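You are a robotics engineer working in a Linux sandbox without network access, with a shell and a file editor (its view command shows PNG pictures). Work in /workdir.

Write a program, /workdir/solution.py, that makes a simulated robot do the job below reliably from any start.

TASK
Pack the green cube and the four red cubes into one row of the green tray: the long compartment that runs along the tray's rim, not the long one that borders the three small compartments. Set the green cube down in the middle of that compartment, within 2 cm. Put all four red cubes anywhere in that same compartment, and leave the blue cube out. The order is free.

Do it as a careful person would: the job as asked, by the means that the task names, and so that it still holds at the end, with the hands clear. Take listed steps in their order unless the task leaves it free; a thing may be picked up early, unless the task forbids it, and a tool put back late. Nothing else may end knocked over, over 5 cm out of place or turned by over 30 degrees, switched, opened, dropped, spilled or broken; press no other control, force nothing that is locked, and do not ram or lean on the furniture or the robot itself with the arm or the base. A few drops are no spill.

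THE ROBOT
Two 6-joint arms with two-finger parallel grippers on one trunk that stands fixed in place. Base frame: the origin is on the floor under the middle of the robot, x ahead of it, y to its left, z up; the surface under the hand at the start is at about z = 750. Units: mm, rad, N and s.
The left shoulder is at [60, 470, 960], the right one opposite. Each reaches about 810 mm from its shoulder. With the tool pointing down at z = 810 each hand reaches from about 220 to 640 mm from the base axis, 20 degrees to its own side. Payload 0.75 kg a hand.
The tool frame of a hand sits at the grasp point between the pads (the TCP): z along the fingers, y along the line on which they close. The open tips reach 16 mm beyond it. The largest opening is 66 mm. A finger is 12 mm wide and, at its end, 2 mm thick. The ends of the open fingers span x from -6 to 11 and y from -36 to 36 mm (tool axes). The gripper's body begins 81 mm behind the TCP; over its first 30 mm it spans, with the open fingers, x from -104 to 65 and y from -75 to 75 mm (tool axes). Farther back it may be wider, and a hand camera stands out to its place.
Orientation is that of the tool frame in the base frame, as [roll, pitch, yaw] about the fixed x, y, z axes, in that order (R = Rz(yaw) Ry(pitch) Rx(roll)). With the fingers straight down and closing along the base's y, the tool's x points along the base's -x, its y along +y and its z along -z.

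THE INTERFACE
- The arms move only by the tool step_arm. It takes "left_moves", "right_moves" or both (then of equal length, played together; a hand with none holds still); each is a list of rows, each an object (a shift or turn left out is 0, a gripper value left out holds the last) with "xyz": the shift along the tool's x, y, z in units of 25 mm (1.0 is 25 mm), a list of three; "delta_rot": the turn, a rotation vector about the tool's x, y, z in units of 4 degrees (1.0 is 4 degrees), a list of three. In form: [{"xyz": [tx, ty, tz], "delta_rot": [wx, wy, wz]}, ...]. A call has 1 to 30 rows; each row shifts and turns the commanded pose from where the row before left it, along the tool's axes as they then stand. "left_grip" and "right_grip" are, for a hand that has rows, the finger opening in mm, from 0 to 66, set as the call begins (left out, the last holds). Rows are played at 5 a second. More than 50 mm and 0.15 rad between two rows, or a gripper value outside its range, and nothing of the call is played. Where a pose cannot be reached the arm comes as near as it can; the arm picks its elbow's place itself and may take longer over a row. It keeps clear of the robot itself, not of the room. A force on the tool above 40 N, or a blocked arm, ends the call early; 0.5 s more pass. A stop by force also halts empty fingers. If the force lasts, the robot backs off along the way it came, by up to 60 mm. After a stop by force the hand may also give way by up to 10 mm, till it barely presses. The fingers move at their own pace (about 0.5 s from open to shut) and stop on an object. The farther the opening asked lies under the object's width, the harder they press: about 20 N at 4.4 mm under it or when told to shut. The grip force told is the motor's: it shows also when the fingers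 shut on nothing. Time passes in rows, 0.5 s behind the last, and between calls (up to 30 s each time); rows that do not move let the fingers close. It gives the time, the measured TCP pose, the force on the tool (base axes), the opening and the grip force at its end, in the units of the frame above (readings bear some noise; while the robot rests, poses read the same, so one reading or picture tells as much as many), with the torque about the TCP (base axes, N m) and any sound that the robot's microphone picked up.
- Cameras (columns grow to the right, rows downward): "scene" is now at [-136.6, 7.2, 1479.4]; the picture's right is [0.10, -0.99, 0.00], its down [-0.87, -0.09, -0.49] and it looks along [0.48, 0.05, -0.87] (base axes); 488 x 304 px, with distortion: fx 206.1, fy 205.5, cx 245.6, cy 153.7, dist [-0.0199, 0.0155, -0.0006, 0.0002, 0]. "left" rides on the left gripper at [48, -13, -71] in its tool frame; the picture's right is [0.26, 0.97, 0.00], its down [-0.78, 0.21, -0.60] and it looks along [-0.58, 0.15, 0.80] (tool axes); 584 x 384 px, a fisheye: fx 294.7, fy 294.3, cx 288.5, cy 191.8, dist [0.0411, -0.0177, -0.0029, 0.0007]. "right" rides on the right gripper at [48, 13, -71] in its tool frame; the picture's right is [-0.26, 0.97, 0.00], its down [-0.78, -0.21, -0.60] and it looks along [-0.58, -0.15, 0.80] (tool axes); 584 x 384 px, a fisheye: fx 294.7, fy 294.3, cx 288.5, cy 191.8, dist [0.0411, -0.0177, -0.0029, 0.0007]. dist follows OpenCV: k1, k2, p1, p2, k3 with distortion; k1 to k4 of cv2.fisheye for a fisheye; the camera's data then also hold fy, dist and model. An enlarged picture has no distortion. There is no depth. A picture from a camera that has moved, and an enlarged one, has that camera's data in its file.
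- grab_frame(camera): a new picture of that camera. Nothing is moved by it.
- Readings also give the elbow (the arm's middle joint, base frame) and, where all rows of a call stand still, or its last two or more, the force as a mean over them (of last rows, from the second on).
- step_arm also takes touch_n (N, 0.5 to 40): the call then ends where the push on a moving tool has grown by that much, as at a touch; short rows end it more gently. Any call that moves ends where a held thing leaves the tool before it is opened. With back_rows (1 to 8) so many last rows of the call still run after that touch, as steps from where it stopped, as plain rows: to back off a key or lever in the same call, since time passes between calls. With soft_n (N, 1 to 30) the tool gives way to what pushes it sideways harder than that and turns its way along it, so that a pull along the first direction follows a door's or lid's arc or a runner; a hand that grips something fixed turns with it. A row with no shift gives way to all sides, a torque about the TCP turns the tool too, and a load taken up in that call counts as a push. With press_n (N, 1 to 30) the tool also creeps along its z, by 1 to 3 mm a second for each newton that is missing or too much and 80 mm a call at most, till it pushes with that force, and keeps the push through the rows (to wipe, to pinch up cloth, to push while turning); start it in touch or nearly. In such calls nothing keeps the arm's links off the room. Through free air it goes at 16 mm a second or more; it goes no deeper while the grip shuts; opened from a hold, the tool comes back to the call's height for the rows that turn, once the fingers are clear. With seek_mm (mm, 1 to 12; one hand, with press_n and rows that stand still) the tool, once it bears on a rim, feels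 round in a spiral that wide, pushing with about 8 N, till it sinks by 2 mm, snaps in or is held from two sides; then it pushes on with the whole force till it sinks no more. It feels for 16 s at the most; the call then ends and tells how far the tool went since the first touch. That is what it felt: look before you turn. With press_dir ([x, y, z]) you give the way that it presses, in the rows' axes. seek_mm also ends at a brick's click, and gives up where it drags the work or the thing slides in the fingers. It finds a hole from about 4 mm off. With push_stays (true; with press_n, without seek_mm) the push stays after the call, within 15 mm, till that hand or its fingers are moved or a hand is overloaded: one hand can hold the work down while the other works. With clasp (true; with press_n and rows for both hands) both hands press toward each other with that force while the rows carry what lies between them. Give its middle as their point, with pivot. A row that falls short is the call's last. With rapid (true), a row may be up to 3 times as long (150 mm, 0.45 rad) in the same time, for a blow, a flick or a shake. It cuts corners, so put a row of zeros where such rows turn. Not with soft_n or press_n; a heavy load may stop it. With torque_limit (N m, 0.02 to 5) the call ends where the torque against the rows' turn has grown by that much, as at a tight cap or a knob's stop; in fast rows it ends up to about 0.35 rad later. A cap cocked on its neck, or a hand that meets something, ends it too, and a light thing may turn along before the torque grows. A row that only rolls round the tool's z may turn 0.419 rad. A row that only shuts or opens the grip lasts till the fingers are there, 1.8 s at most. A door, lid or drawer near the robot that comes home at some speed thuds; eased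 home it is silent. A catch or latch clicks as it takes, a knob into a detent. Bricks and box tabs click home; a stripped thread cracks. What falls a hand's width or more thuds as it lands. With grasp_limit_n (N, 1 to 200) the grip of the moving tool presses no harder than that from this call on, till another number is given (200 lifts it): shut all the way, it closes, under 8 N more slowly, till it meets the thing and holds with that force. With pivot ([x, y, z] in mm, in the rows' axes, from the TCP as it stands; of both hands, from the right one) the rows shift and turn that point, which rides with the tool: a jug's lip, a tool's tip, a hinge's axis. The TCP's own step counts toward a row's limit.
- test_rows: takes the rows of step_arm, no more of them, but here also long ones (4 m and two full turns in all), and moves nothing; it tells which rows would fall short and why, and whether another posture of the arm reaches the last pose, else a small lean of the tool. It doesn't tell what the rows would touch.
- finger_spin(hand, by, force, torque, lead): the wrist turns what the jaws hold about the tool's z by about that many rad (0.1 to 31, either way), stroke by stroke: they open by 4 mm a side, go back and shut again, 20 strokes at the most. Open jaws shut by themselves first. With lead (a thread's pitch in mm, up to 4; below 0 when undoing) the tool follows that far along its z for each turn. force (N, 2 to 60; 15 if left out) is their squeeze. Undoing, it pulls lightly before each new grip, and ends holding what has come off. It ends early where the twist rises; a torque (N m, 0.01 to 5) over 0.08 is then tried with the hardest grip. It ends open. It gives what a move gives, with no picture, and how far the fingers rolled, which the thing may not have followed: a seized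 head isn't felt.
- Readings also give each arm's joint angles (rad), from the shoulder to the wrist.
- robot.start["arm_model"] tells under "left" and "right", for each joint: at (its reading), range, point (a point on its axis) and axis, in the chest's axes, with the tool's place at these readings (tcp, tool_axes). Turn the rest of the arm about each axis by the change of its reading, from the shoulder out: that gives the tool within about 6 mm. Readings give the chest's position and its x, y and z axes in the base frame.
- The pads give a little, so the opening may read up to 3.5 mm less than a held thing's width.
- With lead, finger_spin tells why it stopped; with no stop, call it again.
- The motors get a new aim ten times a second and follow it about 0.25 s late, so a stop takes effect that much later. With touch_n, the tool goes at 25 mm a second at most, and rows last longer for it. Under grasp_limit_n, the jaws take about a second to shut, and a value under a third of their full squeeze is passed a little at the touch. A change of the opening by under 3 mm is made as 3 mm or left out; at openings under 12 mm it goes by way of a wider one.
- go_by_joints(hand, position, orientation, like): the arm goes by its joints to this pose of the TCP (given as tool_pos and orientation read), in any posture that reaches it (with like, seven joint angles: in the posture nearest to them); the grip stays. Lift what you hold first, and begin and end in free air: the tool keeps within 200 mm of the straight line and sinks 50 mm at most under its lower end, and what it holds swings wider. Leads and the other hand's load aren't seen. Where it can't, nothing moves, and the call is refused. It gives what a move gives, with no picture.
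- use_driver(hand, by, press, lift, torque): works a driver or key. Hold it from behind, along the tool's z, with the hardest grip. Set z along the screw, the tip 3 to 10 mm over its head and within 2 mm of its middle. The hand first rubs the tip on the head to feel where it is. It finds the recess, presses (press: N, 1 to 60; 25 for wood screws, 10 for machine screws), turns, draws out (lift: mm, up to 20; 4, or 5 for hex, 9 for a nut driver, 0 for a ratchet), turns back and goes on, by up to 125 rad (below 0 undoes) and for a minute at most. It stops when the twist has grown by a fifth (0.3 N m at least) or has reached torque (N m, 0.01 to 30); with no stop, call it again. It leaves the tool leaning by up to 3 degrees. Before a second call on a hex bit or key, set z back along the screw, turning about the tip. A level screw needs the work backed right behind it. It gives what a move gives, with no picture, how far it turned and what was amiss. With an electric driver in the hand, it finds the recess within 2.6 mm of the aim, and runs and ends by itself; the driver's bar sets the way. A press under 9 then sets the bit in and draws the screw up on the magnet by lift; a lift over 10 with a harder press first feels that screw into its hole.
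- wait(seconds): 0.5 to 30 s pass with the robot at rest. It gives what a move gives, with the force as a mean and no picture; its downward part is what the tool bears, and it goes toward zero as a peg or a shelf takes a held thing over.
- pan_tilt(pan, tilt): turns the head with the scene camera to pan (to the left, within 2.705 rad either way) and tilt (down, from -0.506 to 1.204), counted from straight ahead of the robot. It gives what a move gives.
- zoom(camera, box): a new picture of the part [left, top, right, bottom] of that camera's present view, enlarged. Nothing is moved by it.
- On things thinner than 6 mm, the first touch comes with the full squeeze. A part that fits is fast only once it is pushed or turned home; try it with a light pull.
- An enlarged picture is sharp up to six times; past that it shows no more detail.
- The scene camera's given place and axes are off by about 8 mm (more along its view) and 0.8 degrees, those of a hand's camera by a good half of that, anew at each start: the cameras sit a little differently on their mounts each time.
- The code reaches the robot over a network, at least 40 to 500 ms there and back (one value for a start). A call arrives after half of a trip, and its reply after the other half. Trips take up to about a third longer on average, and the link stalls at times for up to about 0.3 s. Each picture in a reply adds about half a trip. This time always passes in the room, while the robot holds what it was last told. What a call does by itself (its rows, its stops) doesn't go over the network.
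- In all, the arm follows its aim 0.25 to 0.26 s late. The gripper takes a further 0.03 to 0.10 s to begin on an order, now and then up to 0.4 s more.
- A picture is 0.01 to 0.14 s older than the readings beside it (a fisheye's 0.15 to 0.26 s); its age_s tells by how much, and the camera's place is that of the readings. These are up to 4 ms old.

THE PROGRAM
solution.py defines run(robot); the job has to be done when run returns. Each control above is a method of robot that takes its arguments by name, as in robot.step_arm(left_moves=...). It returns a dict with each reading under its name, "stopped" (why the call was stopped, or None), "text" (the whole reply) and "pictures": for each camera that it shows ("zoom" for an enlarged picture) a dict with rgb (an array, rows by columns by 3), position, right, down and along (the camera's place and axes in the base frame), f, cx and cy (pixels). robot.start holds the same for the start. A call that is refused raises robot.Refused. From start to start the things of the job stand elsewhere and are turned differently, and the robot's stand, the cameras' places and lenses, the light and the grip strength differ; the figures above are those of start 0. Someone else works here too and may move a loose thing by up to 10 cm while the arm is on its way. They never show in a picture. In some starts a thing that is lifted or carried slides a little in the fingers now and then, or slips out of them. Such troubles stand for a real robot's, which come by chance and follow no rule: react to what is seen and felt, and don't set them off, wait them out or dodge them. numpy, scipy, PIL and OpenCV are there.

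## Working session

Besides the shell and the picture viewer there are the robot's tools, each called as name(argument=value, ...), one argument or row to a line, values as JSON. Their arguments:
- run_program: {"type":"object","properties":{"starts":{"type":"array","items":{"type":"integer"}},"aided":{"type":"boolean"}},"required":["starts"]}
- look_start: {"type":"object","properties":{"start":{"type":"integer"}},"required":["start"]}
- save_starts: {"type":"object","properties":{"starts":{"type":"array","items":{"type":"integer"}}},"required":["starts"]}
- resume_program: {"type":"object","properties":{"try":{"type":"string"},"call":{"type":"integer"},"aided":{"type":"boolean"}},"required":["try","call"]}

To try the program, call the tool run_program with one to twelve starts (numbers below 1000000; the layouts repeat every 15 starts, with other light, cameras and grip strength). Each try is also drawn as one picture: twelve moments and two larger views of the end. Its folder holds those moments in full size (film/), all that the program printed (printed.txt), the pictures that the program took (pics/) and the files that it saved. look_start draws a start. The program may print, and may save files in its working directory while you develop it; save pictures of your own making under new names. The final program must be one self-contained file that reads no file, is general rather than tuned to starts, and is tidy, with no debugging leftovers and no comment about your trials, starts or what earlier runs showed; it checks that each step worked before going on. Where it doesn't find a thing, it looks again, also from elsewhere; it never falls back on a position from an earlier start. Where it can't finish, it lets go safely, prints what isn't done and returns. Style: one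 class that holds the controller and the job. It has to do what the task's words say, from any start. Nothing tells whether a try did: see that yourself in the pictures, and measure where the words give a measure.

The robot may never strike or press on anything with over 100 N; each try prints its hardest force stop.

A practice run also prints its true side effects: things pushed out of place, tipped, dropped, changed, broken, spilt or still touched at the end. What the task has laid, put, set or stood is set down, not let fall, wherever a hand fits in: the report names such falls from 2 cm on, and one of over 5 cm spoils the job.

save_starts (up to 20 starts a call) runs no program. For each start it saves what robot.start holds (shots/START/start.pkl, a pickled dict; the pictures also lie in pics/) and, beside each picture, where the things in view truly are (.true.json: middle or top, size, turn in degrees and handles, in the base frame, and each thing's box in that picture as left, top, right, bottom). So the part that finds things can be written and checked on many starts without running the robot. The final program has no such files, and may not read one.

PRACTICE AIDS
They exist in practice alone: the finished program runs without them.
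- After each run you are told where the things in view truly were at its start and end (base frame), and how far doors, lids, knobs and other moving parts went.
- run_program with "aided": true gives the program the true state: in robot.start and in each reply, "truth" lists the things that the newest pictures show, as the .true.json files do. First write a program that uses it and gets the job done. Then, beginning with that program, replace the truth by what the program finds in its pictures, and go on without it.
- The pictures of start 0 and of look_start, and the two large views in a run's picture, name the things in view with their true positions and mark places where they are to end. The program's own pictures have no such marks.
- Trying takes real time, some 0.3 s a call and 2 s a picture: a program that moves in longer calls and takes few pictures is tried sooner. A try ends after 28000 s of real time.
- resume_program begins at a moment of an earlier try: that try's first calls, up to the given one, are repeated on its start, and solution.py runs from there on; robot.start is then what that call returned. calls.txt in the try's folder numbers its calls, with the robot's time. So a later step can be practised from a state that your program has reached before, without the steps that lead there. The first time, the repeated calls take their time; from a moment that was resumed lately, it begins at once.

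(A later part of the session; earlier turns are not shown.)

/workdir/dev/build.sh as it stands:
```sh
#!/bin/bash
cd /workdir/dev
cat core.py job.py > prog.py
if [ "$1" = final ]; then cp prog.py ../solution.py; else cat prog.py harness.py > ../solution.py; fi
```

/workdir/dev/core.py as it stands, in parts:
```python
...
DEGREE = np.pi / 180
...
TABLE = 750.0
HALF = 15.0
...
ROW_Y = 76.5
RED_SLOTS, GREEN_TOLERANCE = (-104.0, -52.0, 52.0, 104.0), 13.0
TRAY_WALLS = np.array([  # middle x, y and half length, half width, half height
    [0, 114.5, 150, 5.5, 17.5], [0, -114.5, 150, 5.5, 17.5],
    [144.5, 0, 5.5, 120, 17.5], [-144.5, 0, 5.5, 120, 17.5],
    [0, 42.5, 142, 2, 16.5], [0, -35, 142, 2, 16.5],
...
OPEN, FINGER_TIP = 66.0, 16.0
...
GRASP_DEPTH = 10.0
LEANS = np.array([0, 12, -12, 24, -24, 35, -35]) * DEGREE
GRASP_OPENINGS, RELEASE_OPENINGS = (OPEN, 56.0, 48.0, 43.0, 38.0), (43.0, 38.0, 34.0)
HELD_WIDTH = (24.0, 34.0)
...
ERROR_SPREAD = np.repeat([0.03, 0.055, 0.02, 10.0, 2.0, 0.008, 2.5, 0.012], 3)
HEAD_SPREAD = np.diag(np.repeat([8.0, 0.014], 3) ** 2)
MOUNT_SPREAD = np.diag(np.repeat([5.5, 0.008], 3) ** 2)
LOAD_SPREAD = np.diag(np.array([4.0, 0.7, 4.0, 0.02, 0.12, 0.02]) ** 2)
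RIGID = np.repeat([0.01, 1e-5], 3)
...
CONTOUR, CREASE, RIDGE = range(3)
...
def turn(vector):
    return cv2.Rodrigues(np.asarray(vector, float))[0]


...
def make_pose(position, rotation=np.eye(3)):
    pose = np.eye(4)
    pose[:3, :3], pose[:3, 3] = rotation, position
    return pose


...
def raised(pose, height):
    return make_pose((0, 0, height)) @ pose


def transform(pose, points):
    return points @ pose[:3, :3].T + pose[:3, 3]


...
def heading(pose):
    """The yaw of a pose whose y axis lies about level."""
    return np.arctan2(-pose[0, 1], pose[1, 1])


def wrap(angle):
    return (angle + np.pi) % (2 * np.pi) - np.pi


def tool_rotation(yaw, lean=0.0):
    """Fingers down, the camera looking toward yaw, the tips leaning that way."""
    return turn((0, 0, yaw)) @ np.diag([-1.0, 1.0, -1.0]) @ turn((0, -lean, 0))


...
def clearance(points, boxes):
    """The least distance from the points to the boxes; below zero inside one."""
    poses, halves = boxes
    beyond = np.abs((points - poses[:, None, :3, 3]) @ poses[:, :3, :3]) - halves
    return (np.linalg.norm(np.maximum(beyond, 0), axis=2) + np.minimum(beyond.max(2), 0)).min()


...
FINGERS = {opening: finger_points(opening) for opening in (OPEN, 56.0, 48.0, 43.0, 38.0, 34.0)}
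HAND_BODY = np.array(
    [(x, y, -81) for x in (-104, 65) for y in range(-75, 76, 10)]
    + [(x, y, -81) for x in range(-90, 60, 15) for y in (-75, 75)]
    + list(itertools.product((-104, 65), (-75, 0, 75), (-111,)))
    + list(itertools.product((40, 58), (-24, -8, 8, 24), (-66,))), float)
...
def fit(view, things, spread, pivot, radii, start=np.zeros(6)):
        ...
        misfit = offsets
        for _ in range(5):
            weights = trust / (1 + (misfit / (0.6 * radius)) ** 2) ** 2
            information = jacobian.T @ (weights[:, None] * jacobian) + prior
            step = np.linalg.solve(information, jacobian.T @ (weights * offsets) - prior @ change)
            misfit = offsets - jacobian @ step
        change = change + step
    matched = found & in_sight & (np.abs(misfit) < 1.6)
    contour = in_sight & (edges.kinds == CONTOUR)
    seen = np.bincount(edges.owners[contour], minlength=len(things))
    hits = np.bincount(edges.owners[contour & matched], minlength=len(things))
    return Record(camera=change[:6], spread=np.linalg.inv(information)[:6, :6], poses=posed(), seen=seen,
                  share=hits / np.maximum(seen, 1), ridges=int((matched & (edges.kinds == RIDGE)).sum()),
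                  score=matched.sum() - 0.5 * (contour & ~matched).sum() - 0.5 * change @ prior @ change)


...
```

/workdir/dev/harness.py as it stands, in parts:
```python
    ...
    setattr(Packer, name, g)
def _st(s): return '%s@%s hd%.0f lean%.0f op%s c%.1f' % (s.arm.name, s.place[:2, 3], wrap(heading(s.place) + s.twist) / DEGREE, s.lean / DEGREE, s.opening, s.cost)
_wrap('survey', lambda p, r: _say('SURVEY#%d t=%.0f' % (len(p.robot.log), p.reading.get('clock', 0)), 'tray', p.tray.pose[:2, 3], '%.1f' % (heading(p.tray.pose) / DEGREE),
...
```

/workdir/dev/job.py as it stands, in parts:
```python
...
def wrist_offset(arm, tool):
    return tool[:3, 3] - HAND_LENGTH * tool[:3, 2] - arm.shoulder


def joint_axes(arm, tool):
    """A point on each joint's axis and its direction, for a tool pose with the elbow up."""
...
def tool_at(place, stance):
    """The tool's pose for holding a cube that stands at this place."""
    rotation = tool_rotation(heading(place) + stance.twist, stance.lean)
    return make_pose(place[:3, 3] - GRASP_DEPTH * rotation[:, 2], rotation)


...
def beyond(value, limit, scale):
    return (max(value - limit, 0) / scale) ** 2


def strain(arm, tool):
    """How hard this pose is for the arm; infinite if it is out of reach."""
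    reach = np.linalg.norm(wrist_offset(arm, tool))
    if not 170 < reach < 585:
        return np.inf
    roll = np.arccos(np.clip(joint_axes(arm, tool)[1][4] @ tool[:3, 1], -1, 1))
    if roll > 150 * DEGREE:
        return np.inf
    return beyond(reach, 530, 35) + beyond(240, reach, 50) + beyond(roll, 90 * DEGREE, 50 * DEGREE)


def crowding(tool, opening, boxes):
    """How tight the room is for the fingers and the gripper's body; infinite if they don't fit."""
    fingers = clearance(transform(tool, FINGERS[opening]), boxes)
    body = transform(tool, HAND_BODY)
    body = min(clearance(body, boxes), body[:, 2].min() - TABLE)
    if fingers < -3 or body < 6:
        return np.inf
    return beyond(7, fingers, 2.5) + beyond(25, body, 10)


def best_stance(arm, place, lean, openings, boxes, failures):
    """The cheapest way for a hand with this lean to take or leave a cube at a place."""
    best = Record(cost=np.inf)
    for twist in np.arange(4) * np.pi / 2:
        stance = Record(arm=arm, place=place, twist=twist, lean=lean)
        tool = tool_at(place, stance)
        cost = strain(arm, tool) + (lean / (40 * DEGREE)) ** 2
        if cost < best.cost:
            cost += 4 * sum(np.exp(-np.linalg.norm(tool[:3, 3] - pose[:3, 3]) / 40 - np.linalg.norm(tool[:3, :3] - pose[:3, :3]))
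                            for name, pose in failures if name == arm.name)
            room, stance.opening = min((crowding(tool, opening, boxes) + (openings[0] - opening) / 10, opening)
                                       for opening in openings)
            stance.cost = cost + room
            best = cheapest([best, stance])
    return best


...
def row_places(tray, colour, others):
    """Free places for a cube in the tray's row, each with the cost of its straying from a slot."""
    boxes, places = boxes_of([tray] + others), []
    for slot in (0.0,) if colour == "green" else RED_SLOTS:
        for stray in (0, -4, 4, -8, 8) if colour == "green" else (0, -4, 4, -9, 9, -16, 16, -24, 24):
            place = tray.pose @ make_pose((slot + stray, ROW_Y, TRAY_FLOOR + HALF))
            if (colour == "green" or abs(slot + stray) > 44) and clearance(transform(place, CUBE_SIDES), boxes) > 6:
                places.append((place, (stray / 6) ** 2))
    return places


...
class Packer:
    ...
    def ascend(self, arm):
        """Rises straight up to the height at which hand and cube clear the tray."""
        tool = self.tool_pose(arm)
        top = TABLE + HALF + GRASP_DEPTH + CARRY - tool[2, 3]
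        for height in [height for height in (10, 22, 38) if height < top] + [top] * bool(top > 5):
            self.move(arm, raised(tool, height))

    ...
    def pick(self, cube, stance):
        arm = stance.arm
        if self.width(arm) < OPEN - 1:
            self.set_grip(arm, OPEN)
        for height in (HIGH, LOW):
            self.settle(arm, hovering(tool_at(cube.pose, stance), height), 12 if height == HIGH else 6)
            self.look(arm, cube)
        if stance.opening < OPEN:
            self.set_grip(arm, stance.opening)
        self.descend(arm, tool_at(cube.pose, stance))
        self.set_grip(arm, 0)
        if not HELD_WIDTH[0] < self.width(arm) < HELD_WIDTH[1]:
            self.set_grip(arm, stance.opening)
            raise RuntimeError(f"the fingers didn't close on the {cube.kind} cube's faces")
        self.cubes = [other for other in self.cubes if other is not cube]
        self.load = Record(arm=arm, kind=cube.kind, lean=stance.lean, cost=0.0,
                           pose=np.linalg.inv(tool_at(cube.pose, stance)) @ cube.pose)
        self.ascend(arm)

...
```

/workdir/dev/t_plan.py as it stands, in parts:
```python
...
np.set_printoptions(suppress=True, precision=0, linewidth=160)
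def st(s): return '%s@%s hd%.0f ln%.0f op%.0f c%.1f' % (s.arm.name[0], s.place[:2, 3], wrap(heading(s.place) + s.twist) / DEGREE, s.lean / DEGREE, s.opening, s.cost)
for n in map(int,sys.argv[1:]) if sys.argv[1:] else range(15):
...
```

```bash
cd /workdir/dev && python3 - <<'E'
def sub(f,pairs):
    s=open(f).read()
    for a,b in pairs:
        assert s.count(a)==1,(f,a,s.count(a))
        s=s.replace(a,b)
    open(f,'w').write(s)
sub('core.py',[
('''def tool_rotation(yaw, lean=0.0):
    """Fingers down, the camera looking toward yaw, the tips leaning that way."""
    return turn((0, 0, yaw)) @ np.diag([-1.0, 1.0, -1.0]) @ turn((0, -lean, 0))''',
'''def tool_rotation(yaw, lean=0.0, bank=0.0):
    """Fingers down, the camera looking toward yaw, the tips leaning that way and banking to the left."""
    return turn((0, 0, yaw)) @ turn((bank, 0, 0)) @ np.diag([-1.0, 1.0, -1.0]) @ turn((0, -lean, 0))'''),
("LEANS = np.array([0, 12, -12, 24, -24, 35, -35]) * DEGREE","LEANS, BANKS = np.radians([0, 12, 24, 35]), np.radians([0, 10, -10])"),
("(OPEN, 56.0, 48.0, 43.0, 38.0), (43.0, 38.0, 34.0)","(OPEN, 56.0, 48.0, 43.0, 38.0), (38.0, 34.0)"),
("(-104.0, -52.0, 52.0, 104.0)","(-103.0, -51.0, 51.0, 103.0)"),
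("[4.0, 0.7, 4.0, 0.02, 0.12, 0.02]","[4.0, 0.7, 4.0, 0.04, 0.12, 0.02]"),
("""    [0, 114.5, 150, 5.5, 17.5], [0, -114.5, 150, 5.5, 17.5],
    [144.5, 0, 5.5, 120, 17.5], [-144.5, 0, 5.5, 120, 17.5],""",
"""    [0, 115.5, 150, 4.5, 17.5], [0, -115.5, 150, 4.5, 17.5],
    [145.5, 0, 4.5, 120, 17.5], [-145.5, 0, 4.5, 120, 17.5],"""),
("""    contour = in_sight & (edges.kinds == CONTOUR)
    seen = np.bincount(edges.owners[contour], minlength=len(things))
    hits = np.bincount(edges.owners[contour & matched], minlength=len(things))
""","""    distinct = in_sight & (edges.kinds != CREASE)
    seen = np.bincount(edges.owners[distinct], minlength=len(things))
    hits = np.bincount(edges.owners[distinct & matched], minlength=len(things))
"""),
("0.5 * (contour & ~matched).sum()","0.5 * (distinct & ~matched).sum()"),
])
sub('job.py',[
('''    rotation = tool_rotation(heading(place) + stance.twist, stance.lean)
    return make_pose(place[:3, 3] - GRASP_DEPTH * rotation[:, 2], rotation)''',
'''    rotation = tool_rotation(heading(place) + stance.twist, stance.lean, stance.bank)
    return raised(make_pose(place[:3, 3] - GRASP_DEPTH * rotation[:, 2], rotation), HALF * abs(stance.bank))'''),
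('''def strain(arm, tool):
    """How hard this pose is for the arm; infinite if it is out of reach."""
    reach = np.linalg.norm(wrist_offset(arm, tool))
    if not 170 < reach < 585:
        return np.inf
    roll = np.arccos(np.clip(joint_axes(arm, tool)[1][4] @ tool[:3, 1], -1, 1))
    if roll > 150 * DEGREE:
        return np.inf
    return beyond(reach, 530, 35) + beyond(240, reach, 50) + beyond(roll, 90 * DEGREE, 50 * DEGREE)
''','''def strain(arm, tool, lean):
    """How hard this pose is for the arm, which is shaky when nearly straight; infinite if out of reach."""
    way = wrist_offset(arm, tool) - arm.errors[MAP_SHIFT]
    reach, roll = np.linalg.norm(way), abs(wrap(heading(tool) - np.arctan2(way[1], way[0])))
    if not 170 < reach < 585 or roll > 150 * DEGREE - 1.3 * lean:
        return np.inf
    return beyond(reach, 505, 25) + beyond(240, reach, 50) + beyond(roll, 90 * DEGREE, 50 * DEGREE)
'''),
('''    fingers = clearance(transform(tool, FINGERS[opening]), boxes)
    body = transform(tool, HAND_BODY)
    body = min(clearance(body, boxes), body[:, 2].min() - TABLE)
    if fingers < -3 or body < 6:
        return np.inf
    return beyond(7, fingers, 2.5) + beyond(25, body, 10)
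''','''    fingers, body = (min(clearance(points, boxes), points[:, 2].min() - TABLE)
                     for points in (transform(tool, FINGERS[opening]), transform(tool, HAND_BODY)))
    if fingers < -3 or body < 6:
        return np.inf
    return beyond(5.5, fingers, 2) + beyond(25, body, 10)
'''),
('''    for twist in np.arange(4) * np.pi / 2:
        stance = Record(arm=arm, place=place, twist=twist, lean=lean)
        tool = tool_at(place, stance)
        cost = strain(arm, tool) + (lean / (40 * DEGREE)) ** 2
''','''    for bank, twist in itertools.product(BANKS, np.arange(4) * np.pi / 2):
        stance = Record(arm=arm, place=place, twist=twist, lean=lean, bank=bank)
        tool = tool_at(place, stance)
        cost = strain(arm, tool, lean) + (lean / (40 * DEGREE)) ** 2 + (bank / (7 * DEGREE)) ** 2
'''),
('''        self.load = Record(arm=arm, kind=cube.kind, lean=stance.lean, cost=0.0,
                           pose=np.linalg.inv(tool_at(cube.pose, stance)) @ cube.pose)''',
'''        self.load = Record(arm=arm, kind=cube.kind, lean=stance.lean, cost=0.0,
                           pose=make_pose((0, 0, GRASP_DEPTH), turn((0, stance.lean, 0))))'''),
("for height in (10, 22, 38) if height < top]","for height in (14, 30) if height < top]"),
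("places.append((place, (stray / 6) ** 2))","places.append((place, (stray / 4) ** 2))"),
("for stray in (0, -4, 4, -8, 8) if colour == \"green\" else (0, -4, 4, -9, 9, -16, 16, -24, 24):","for stray in (0, -3, 3, -7, 7) if colour == \"green\" else (0, -3, 3, -7, 7, -14, 14, -22, 22):"),
])
sub('core.py',[("HEAD_SPREAD =","MAP_SHIFT = slice(9, 12)\nHEAD_SPREAD =")])
sub('harness.py',[("hd%.0f lean%.0f op%s c%.1f' % (","hd%.0f lean%.0f bank%.0f d%.0f op%s c%.1f' % ("),("s.lean / DEGREE, s.opening","s.lean / DEGREE, s.bank / DEGREE, np.linalg.norm(wrist_offset(s.arm, tool_at(s.place, s))), s.opening")])
sub('t_plan.py',[("ln%.0f op%.0f","ln%.0f b%.0f d%.0f op%.0f"),("s.lean / DEGREE, s.opening","s.lean / DEGREE, s.bank / DEGREE, np.linalg.norm(wrist_offset(s.arm, tool_at(s.place, s))), s.opening")])
E
./build.sh; (python3 t_plan.py 0 1 2 3 4 5 6 7 > /tmp/a.txt &  python3 t_plan.py 8 9 10 11 12 13 14 > /tmp/b.txt; wait); cat /tmp/a.txt /tmp/b.txt
```

```text
layout 0
   g l@[285.  30.] hd-33 ln0 b0 d494 op66 c0.1 -> l@[420. 353.] hd-75 ln0 b0 d379 op38 c0.0 -0.0 0.1 1.3s
   r l@[426.  89.] hd-96 ln12 b0 d501 op66 c0.1 -> l@[321. 326.] hd-75 ln12 b0 d270 op38 c0.1 -103.0 0.2 1.2s
   r l@[424.  51.] hd-90 ln12 b0 d523 op66 c0.6 -> l@[520. 380.] hd-75 ln12 b0 d451 op38 c0.1 103.0 0.7 0.7s
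   r l@[424.  12.] hd-88 ln24 b0 d519 op66 c0.7 -> l@[371. 340.] hd-75 ln24 b0 d293 op34 c0.8 -51.0 1.4 0.3s
   r l@[426. -27.] hd-87 ln35 b0 d521 op66 c1.2 -> l@[469. 366.] hd-75 ln35 b0 d379 op38 c1.9 51.0 3.1 0.1s
layout 1
   r l@[386. -31.] hd-96 ln24 b0 d534 op66 c1.7 -> l@[402. 247.] hd-63 ln24 b0 d337 op38 c0.4 -51.0 2.1 3.3s
   g l@[320. -79.] hd-108 ln24 b10 d524 op66 c3.4 -> l@[447. 270.] hd-63 ln24 b0 d370 op34 c0.8 -0.0 4.2 2.8s
   r l@[385. -69.] hd-90 ln24 b10 d539 op66 c4.7 -> l@[493. 293.] hd-63 ln24 b0 d407 op34 c0.8 51.0 5.5 2.7s
   r r@[ 384. -108.] hd92 ln12 b0 d455 op66 c0.1 -> r@[300.   0.] hd90 ln12 b0 d489 op56 c0.1 relay 6.5 2.4s
   r l@[300.   0.] hd-90 ln12 b0 d489 op66 c0.1 -> l@[355. 223.] hd-63 ln12 b0 d345 op38 c0.2 -103.0 0.3 1.2s
   r r@[ 387. -147.] hd3 ln12 b0 d428 op66 c0.1 -> r@[300.   0.] hd90 ln12 b0 d489 op56 c0.1 relay 6.5 1.2s
   r l@[300.   0.] hd-90 ln12 b0 d489 op66 c0.1 -> l@[539. 317.] hd-63 ln12 b0 d473 op38 c0.2 103.0 0.3 0.1s
layout 2
   r r@[ 474. -199.] hd90 ln24 b0 d454 op66 c0.4 -> r@[380.  27.] hd-1 ln24 b10 d521 op34 c4.1 -100.0 4.5 1.7s
   r r@[ 474. -239.] hd92 ln12 b0 d456 op66 c0.1 -> r@[260.   0.] hd135 ln12 b0 d496 op56 c0.3 relay 6.8 4.7s
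   r l@[260.   0.] hd-135 ln12 b0 d496 op66 c0.1 -> l@[382. 178.] hd-1 ln12 b0 d403 op38 c0.1 51.0 0.2 2.6s
   r r@[ 476. -161.] hd-6 ln12 b0 d487 op66 c0.1 -> r@[260.   0.] hd120 ln12 b0 d486 op56 c0.3 relay 6.8 3.5s
   r l@[260.   0.] hd-150 ln0 b0 d511 op66 c0.2 -> l@[383. 230.] hd-1 ln0 b0 d403 op38 c0.0 103.0 0.2 1.8s
   g r@[ 260. -216.] hd109 ln12 b0 d302 op66 c0.1 -> r@[260.   0.] hd120 ln12 b0 d486 op56 c0.3 relay 6.9 2.3s
   g l@[260.   0.] hd-150 ln0 b0 d511 op66 c0.2 -> l@[382. 127.] hd-1 ln0 b0 d470 op38 c0.0 0.0 0.2 0.8s
   r r@[ 476. -277.] hd3 ln12 b0 d419 op66 c0.1 -> r@[260.   0.] hd120 ln12 b0 d486 op56 c0.3 relay 7.3 1.2s
   r l@[260.   0.] hd-150 ln0 b0 d511 op66 c0.2 -> l@[381.  76.] hd-1 ln0 b0 d508 op34 c0.4 -51.0 0.6 0.1s
layout 3
   g l@[239.  62.] hd-160 ln0 b0 d446 op66 c0.2 -> l@[514. 413.] hd78 ln0 b0 d458 op38 c0.0 -0.0 0.2 2.9s
   r l@[476. 107.] hd-96 ln12 b0 d528 op66 c1.0 -> l@[413. 434.] hd78 ln12 b0 d353 op38 c0.1 -103.0 1.0 3.6s
   r l@[474.  68.] hd-90 ln24 b0 d521 op66 c0.8 -> l@[464. 423.] hd-102 ln24 b0 d423 op34 c0.9 -51.0 1.7 2.9s
   r l@[474.  29.] hd-88 ln24 b0 d544 op66 c2.7 -> l@[564. 402.] hd78 ln24 b0 d509 op38 c1.1 51.0 3.8 2.6s
   r l@[476. -10.] hd-87 ln24 b10 d548 op66 c5.8 -> l@[615. 391.] hd78 ln24 b-10 d528 op34 c4.9 103.0 10.8 2.7s
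layout 4
   g l@[295.  68.] hd-110 ln12 b0 d439 op66 c0.1 -> l@[592. 383.] hd20 ln12 b0 d502 op38 c0.1 0.0 0.2 4.5s
   r l@[526. 111.] hd-96 ln12 b10 d535 op66 c3.8 -> l@[557. 480.] hd20 ln12 b0 d456 op38 c0.1 -103.0 3.8 5.6s
   r l@[524.  72.] hd-90 ln24 b10 d532 op66 c4.0 -> l@[574. 431.] hd20 ln24 b0 d439 op38 c1.1 -51.0 5.1 4.8s
   r l@[524.  33.] hd-88 ln24 b10 d554 op66 c6.8 -> l@[609. 335.] hd20 ln24 b0 d497 op38 c1.1 51.0 7.8 4.2s
   r l@[526.  -6.] hd-87 ln35 b10 d559 op66 c8.2 -> l@[627. 286.] hd20 ln35 b0 d507 op38 c5.8 103.0 14.0 2.2s
layout 5
   g l@[298.   9.] hd-61 ln0 b0 d519 op66 c0.3 -> l@[387. 378.] hd2 ln0 b0 d340 op38 c0.0 0.0 0.3 5.2s
   r l@[532.  69.] hd-96 ln24 b10 d546 op66 c5.6 -> l@[388. 327.] hd2 ln24 b0 d283 op34 c0.8 -51.0 6.3 8.4s
   r l@[530.  31.] hd-90 ln35 b10 d544 op66 c5.9 -> l@[385. 429.] hd2 ln35 b0 d210 op38 c2.3 51.0 8.2 6.4s
   r l@[530.  -8.] hd-88 ln35 b10 d565 op66 c9.2 -> l@[390. 275.] hd2 ln35 b0 d290 op34 c2.3 -103.0 11.6 4.3s
   r r@[533. -47.] hd3 ln35 b0 d546 op66 c3.5 -> r@[300.  40.] hd90 ln35 b0 d458 op56 c0.8 relay 10.3 2.0s
   r l@[300.  40.] hd0 ln0 b0 d493 op66 c0.0 -> l@[383. 481.] hd2 ln0 b0 d324 op38 c0.0 103.0 0.0 0.1s
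layout 6
   r r@[ 387. -215.] hd48 ln35 b0 d298 op66 c0.8 -> r@[489.  -5.] hd45 ln35 b0 d513 op38 c2.0 51.0 2.8 0.5s
   r r@[ 414. -186.] hd48 ln35 b0 d336 op66 c0.8 -> r@[452.  32.] hd45 ln35 b0 d518 op34 c2.6 103.0 3.4 0.3s
   r r@[ 470. -133.] hd39 ln35 b0 d411 op66 c0.8 -> r@[561. -77.] hd45 ln35 b0 d518 op38 c2.2 -51.0 3.0 0.2s
   r r@[ 441. -158.] hd45 ln35 b0 d373 op66 c0.8 -> r@[ 598. -114.] hd45 ln35 b0 d528 op34 c3.2 -103.0 3.9 0.1s
   g r@[256.  37.] hd147 ln35 b0 d533 op66 c2.3 -> r@[525. -41.] hd45 ln35 b0 d513 op38 c2.0 0.0 4.4 0.1s
layout 7
   g l@[294. -41.] hd-42 ln12 b-10 d508 op66 c2.4 -> l@[411. 123.] hd-100 ln12 b0 d470 op38 c0.1 0.0 2.5 1.7s
   r r@[480. -97.] hd93 ln35 b0 d496 op66 c0.8 -> r@[309. 141.] hd80 ln35 b0 d543 op34 c4.6 103.0 5.4 2.2s
   r l@[479.  19.] hd-96 ln24 b10 d536 op66 c4.4 -> l@[461. 114.] hd-100 ln24 b0 d497 op38 c1.1 -51.0 5.5 3.2s
   r r@[477. -58.] hd92 ln35 b0 d513 op66 c0.9 -> r@[360. 132.] hd80 ln35 b0 d558 op38 c6.5 51.0 7.4 2.7s
   r l@[477. -19.] hd-90 ln24 b10 d557 op66 c7.2 -> l@[512. 105.] hd-100 ln24 b0 d545 op34 c3.8 -103.0 11.0 1.1s
layout 8
   g l@[296. -87.] hd-128 ln24 b10 d538 op66 c4.6 -> l@[495. 317.] hd44 ln24 b0 d430 op38 c0.8 0.0 5.4 5.8s
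   r r@[ 476. -157.] hd93 ln12 b0 d498 op66 c0.1 -> r@[300.   0.] hd90 ln12 b0 d489 op56 c0.1 relay 6.4 7.6s
   r l@[300.   0.] hd-90 ln12 b0 d489 op66 c0.1 -> l@[423. 391.] hd44 ln12 b0 d350 op38 c0.1 -103.0 0.2 4.7s
   r r@[ 474. -119.] hd92 ln24 b0 d494 op66 c0.4 -> r@[300.  40.] hd90 ln24 b0 d488 op56 c0.4 relay 6.7 5.3s
   r l@[300.  40.] hd0 ln0 b0 d493 op66 c0.0 -> l@[460. 354.] hd44 ln0 b0 d417 op38 c0.0 -51.0 0.0 3.2s
   r r@[474. -79.] hd90 ln24 b0 d515 op66 c0.5 -> r@[300.  40.] hd90 ln24 b0 d488 op56 c0.4 relay 6.9 3.8s
   r l@[300.  40.] hd0 ln0 b0 d493 op66 c0.0 -> l@[530. 280.] hd44 ln0 b0 d508 op38 c0.0 51.0 0.0 1.8s
   r r@[476. -41.] hd84 ln35 b0 d509 op66 c0.8 -> r@[300.   0.] hd90 ln35 b0 d425 op56 c0.8 relay 9.9 2.0s
   r l@[300.   0.] hd-90 ln12 b0 d489 op66 c0.1 -> l@[567. 243.] hd44 ln12 b0 d541 op38 c2.3 103.0 2.3 0.1s
layout 9
   g l@[ 274. -130.] hd-106 ln35 b0 d544 op66 c3.2 -> l@[411. 153.] hd-5 ln35 b0 d384 op38 c1.9 0.0 5.2 5.4s
   r r@[ 424. -148.] hd90 ln12 b0 d458 op66 c0.1 -> r@[260.   0.] hd135 ln12 b0 d496 op56 c0.3 relay 6.7 7.2s
   r l@[260.   0.] hd-135 ln12 b0 d496 op66 c0.1 -> l@[420. 255.] hd-5 ln12 b0 d380 op38 c0.1 103.0 0.2 4.4s
   r r@[ 424. -187.] hd92 ln12 b0 d437 op66 c0.1 -> r@[260.   0.] hd120 ln12 b0 d486 op56 c0.3 relay 6.7 5.1s
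   r l@[260.   0.] hd-150 ln0 b0 d511 op66 c0.2 -> l@[415. 203.] hd-5 ln0 b0 d445 op38 c0.0 51.0 0.2 2.8s
   r r@[ 426. -110.] hd-6 ln12 b0 d487 op66 c0.1 -> r@[260.   0.] hd120 ln12 b0 d486 op56 c0.3 relay 6.7 3.3s
   r l@[260.   0.] hd-150 ln0 b0 d511 op66 c0.2 -> l@[406. 102.] hd-5 ln0 b0 d506 op38 c0.0 -51.0 0.2 1.6s
   r r@[ 426. -226.] hd3 ln12 b0 d403 op66 c0.1 -> r@[260.   0.] hd135 ln12 b0 d496 op56 c0.3 relay 6.9 1.6s
   r l@[260.   0.] hd-135 ln12 b0 d496 op66 c0.1 -> l@[402.  50.] hd-5 ln12 b0 d512 op38 c0.3 -103.0 0.4 0.2s
layout 10
   g l@[295. -82.] hd-116 ln24 b10 d521 op66 c3.3 -> l@[456. 249.] hd-66 ln24 b0 d388 op38 c0.4 -0.0 3.6 3.8s
   r r@[ 516. -147.] hd93 ln24 b0 d518 op66 c0.6 -> r@[300.   0.] hd90 ln24 b0 d453 op56 c0.4 relay 7.2 5.4s
   r l@[300.   0.] hd-90 ln12 b0 d489 op66 c0.1 -> l@[362. 207.] hd-66 ln12 b0 d361 op38 c0.1 -103.0 0.2 3.2s
   r r@[ 513. -108.] hd92 ln35 b0 d518 op66 c1.0 -> r@[300.   0.] hd90 ln35 b0 d425 op56 c0.8 relay 8.0 3.8s
   r l@[300.   0.] hd-90 ln12 b0 d489 op66 c0.1 -> l@[550. 291.] hd-66 ln12 b0 d493 op38 c0.1 103.0 0.2 2.1s
   r r@[513. -69.] hd90 ln35 b0 d533 op66 c2.1 -> r@[300.  40.] hd90 ln35 b0 d458 op56 c0.9 relay 9.2 2.4s
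   r l@[300.  40.] hd0 ln0 b0 d493 op66 c0.0 -> l@[409. 228.] hd-66 ln0 b0 d425 op38 c0.0 -51.0 0.0 1.1s
   r r@[515. -31.] hd84 ln35 b0 d546 op66 c3.5 -> r@[300.  40.] hd90 ln35 b0 d458 op56 c0.9 relay 10.6 1.1s
   r l@[300.  40.] hd0 ln0 b0 d493 op66 c0.0 -> l@[502. 270.] hd-66 ln0 b0 d486 op38 c0.0 51.0 0.0 0.1s
layout 11
   r l@[476.  72.] hd-96 ln24 b0 d528 op66 c1.2 -> l@[537. 221.] hd6 ln24 b0 d469 op38 c0.8 51.0 2.1 3.4s
   r l@[474.  34.] hd-90 ln24 b0 d543 op66 c2.6 -> l@[527. 323.] hd6 ln24 b0 d413 op38 c0.8 -51.0 3.4 2.8s
   g l@[230.  19.] hd-116 ln24 b-10 d456 op66 c2.9 -> l@[532. 272.] hd6 ln24 b0 d439 op38 c1.1 0.0 4.0 2.5s
   r l@[474.  -6.] hd-88 ln24 b10 d544 op66 c5.3 -> l@[543. 170.] hd6 ln24 b0 d504 op34 c1.2 103.0 6.5 3.1s
   r r@[476. -44.] hd3 ln35 b0 d514 op66 c0.9 -> r@[300.  40.] hd90 ln35 b0 d458 op56 c0.8 relay 7.8 1.7s
   r l@[300.  40.] hd0 ln0 b0 d493 op66 c0.0 -> l@[521. 374.] hd6 ln0 b0 d471 op38 c0.0 -103.0 0.0 0.1s
layout 12
   g l@[330.  -3.] hd-61 ln12 b0 d501 op66 c0.1 -> l@[320. 279.] hd3 ln12 b0 d290 op38 c0.1 -0.0 0.2 2.5s
   r l@[463.  19.] hd-96 ln24 b10 d524 op66 c3.5 -> l@[322. 228.] hd3 ln24 b0 d303 op34 c0.8 -51.0 4.2 5.1s
   r l@[461. -19.] hd-90 ln35 b0 d545 op66 c3.3 -> l@[325. 176.] hd3 ln35 b0 d334 op34 c3.1 -103.0 6.4 4.6s
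   r r@[464. -97.] hd93 ln24 b0 d500 op66 c0.4 -> r@[300.  40.] hd90 ln24 b0 d488 op56 c0.4 relay 6.7 2.6s
   r l@[300.  40.] hd0 ln0 b0 d493 op66 c0.0 -> l@[314. 382.] hd3 ln0 b0 d270 op38 c0.0 103.0 0.0 1.4s
   r r@[461. -58.] hd2 ln24 b0 d517 op66 c0.6 -> r@[300.  40.] hd90 ln24 b0 d488 op56 c0.4 relay 7.0 1.4s
   r l@[300.  40.] hd0 ln0 b0 d493 op66 c0.0 -> l@[317. 330.] hd3 ln0 b0 d293 op38 c0.0 51.0 0.0 0.1s
layout 13
   r r@[ 474. -124.] hd90 ln24 b0 d489 op66 c0.4 -> r@[448.   6.] hd30 ln24 b0 d535 op34 c7.8 103.0 8.2 4.4s
   r r@[ 474. -163.] hd92 ln12 b0 d492 op66 c0.1 -> r@[300.   0.] hd90 ln12 b0 d489 op56 c0.1 relay 8.7 2.9s
   r l@[300.   0.] hd-90 ln24 b0 d453 op66 c0.4 -> l@[493.  32.] hd-60 ln24 b0 d534 op38 c2.1 51.0 2.5 1.2s
   g l@[ 320. -132.] hd-59 ln35 b0 d537 op66 c4.5 -> l@[537.  58.] hd-60 ln35 b0 d519 op38 c5.7 -0.0 10.2 1.5s
   r r@[ 476. -202.] hd3 ln0 b0 d495 op66 c0.0 -> r@[340. -80.] hd30 ln0 b0 d480 op56 c0.0 relay 14.3 1.2s
   r l@[340. -80.] hd-60 ln35 b0 d497 op66 c0.8 -> l@[581.  83.] hd-60 ln35 b0 d541 op38 c7.5 -51.0 8.3 1.0s
   r r@[476. -86.] hd84 ln24 b0 d505 op66 c0.4 -> r@[340. -80.] hd30 ln24 b0 d404 op56 c0.4 relay 19.6 0.6s
   r l@[340. -80.] hd-60 ln35 b0 d497 op66 c0.8 -> l@[626. 109.] hd-60 ln35 b0 d568 op38 c12.1 -103.0 12.9 0.4s
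layout 14
   g l@[297. 137.] hd-51 ln0 b0 d409 op66 c0.0 -> l@[450. 284.] hd-90 ln0 b0 d432 op38 c0.0 -0.0 0.0 1.2s
   r l@[476. 180.] hd-96 ln0 b0 d507 op66 c0.0 -> l@[347. 284.] hd-90 ln0 b0 d342 op38 c0.0 103.0 0.0 1.1s
   r l@[474. 142.] hd-90 ln12 b0 d502 op66 c0.1 -> l@[553. 284.] hd-90 ln12 b0 d513 op38 c0.2 -103.0 0.3 0.6s
   r l@[474. 102.] hd-88 ln12 b0 d525 op66 c0.7 -> l@[501. 284.] hd-90 ln12 b0 d463 op34 c0.5 -51.0 1.2 0.3s
   r l@[476.  64.] hd-87 ln24 b0 d522 op66 c0.8 -> l@[399. 284.] hd-90 ln24 b0 d353 op38 c1.1 51.0 1.9 0.1s
```

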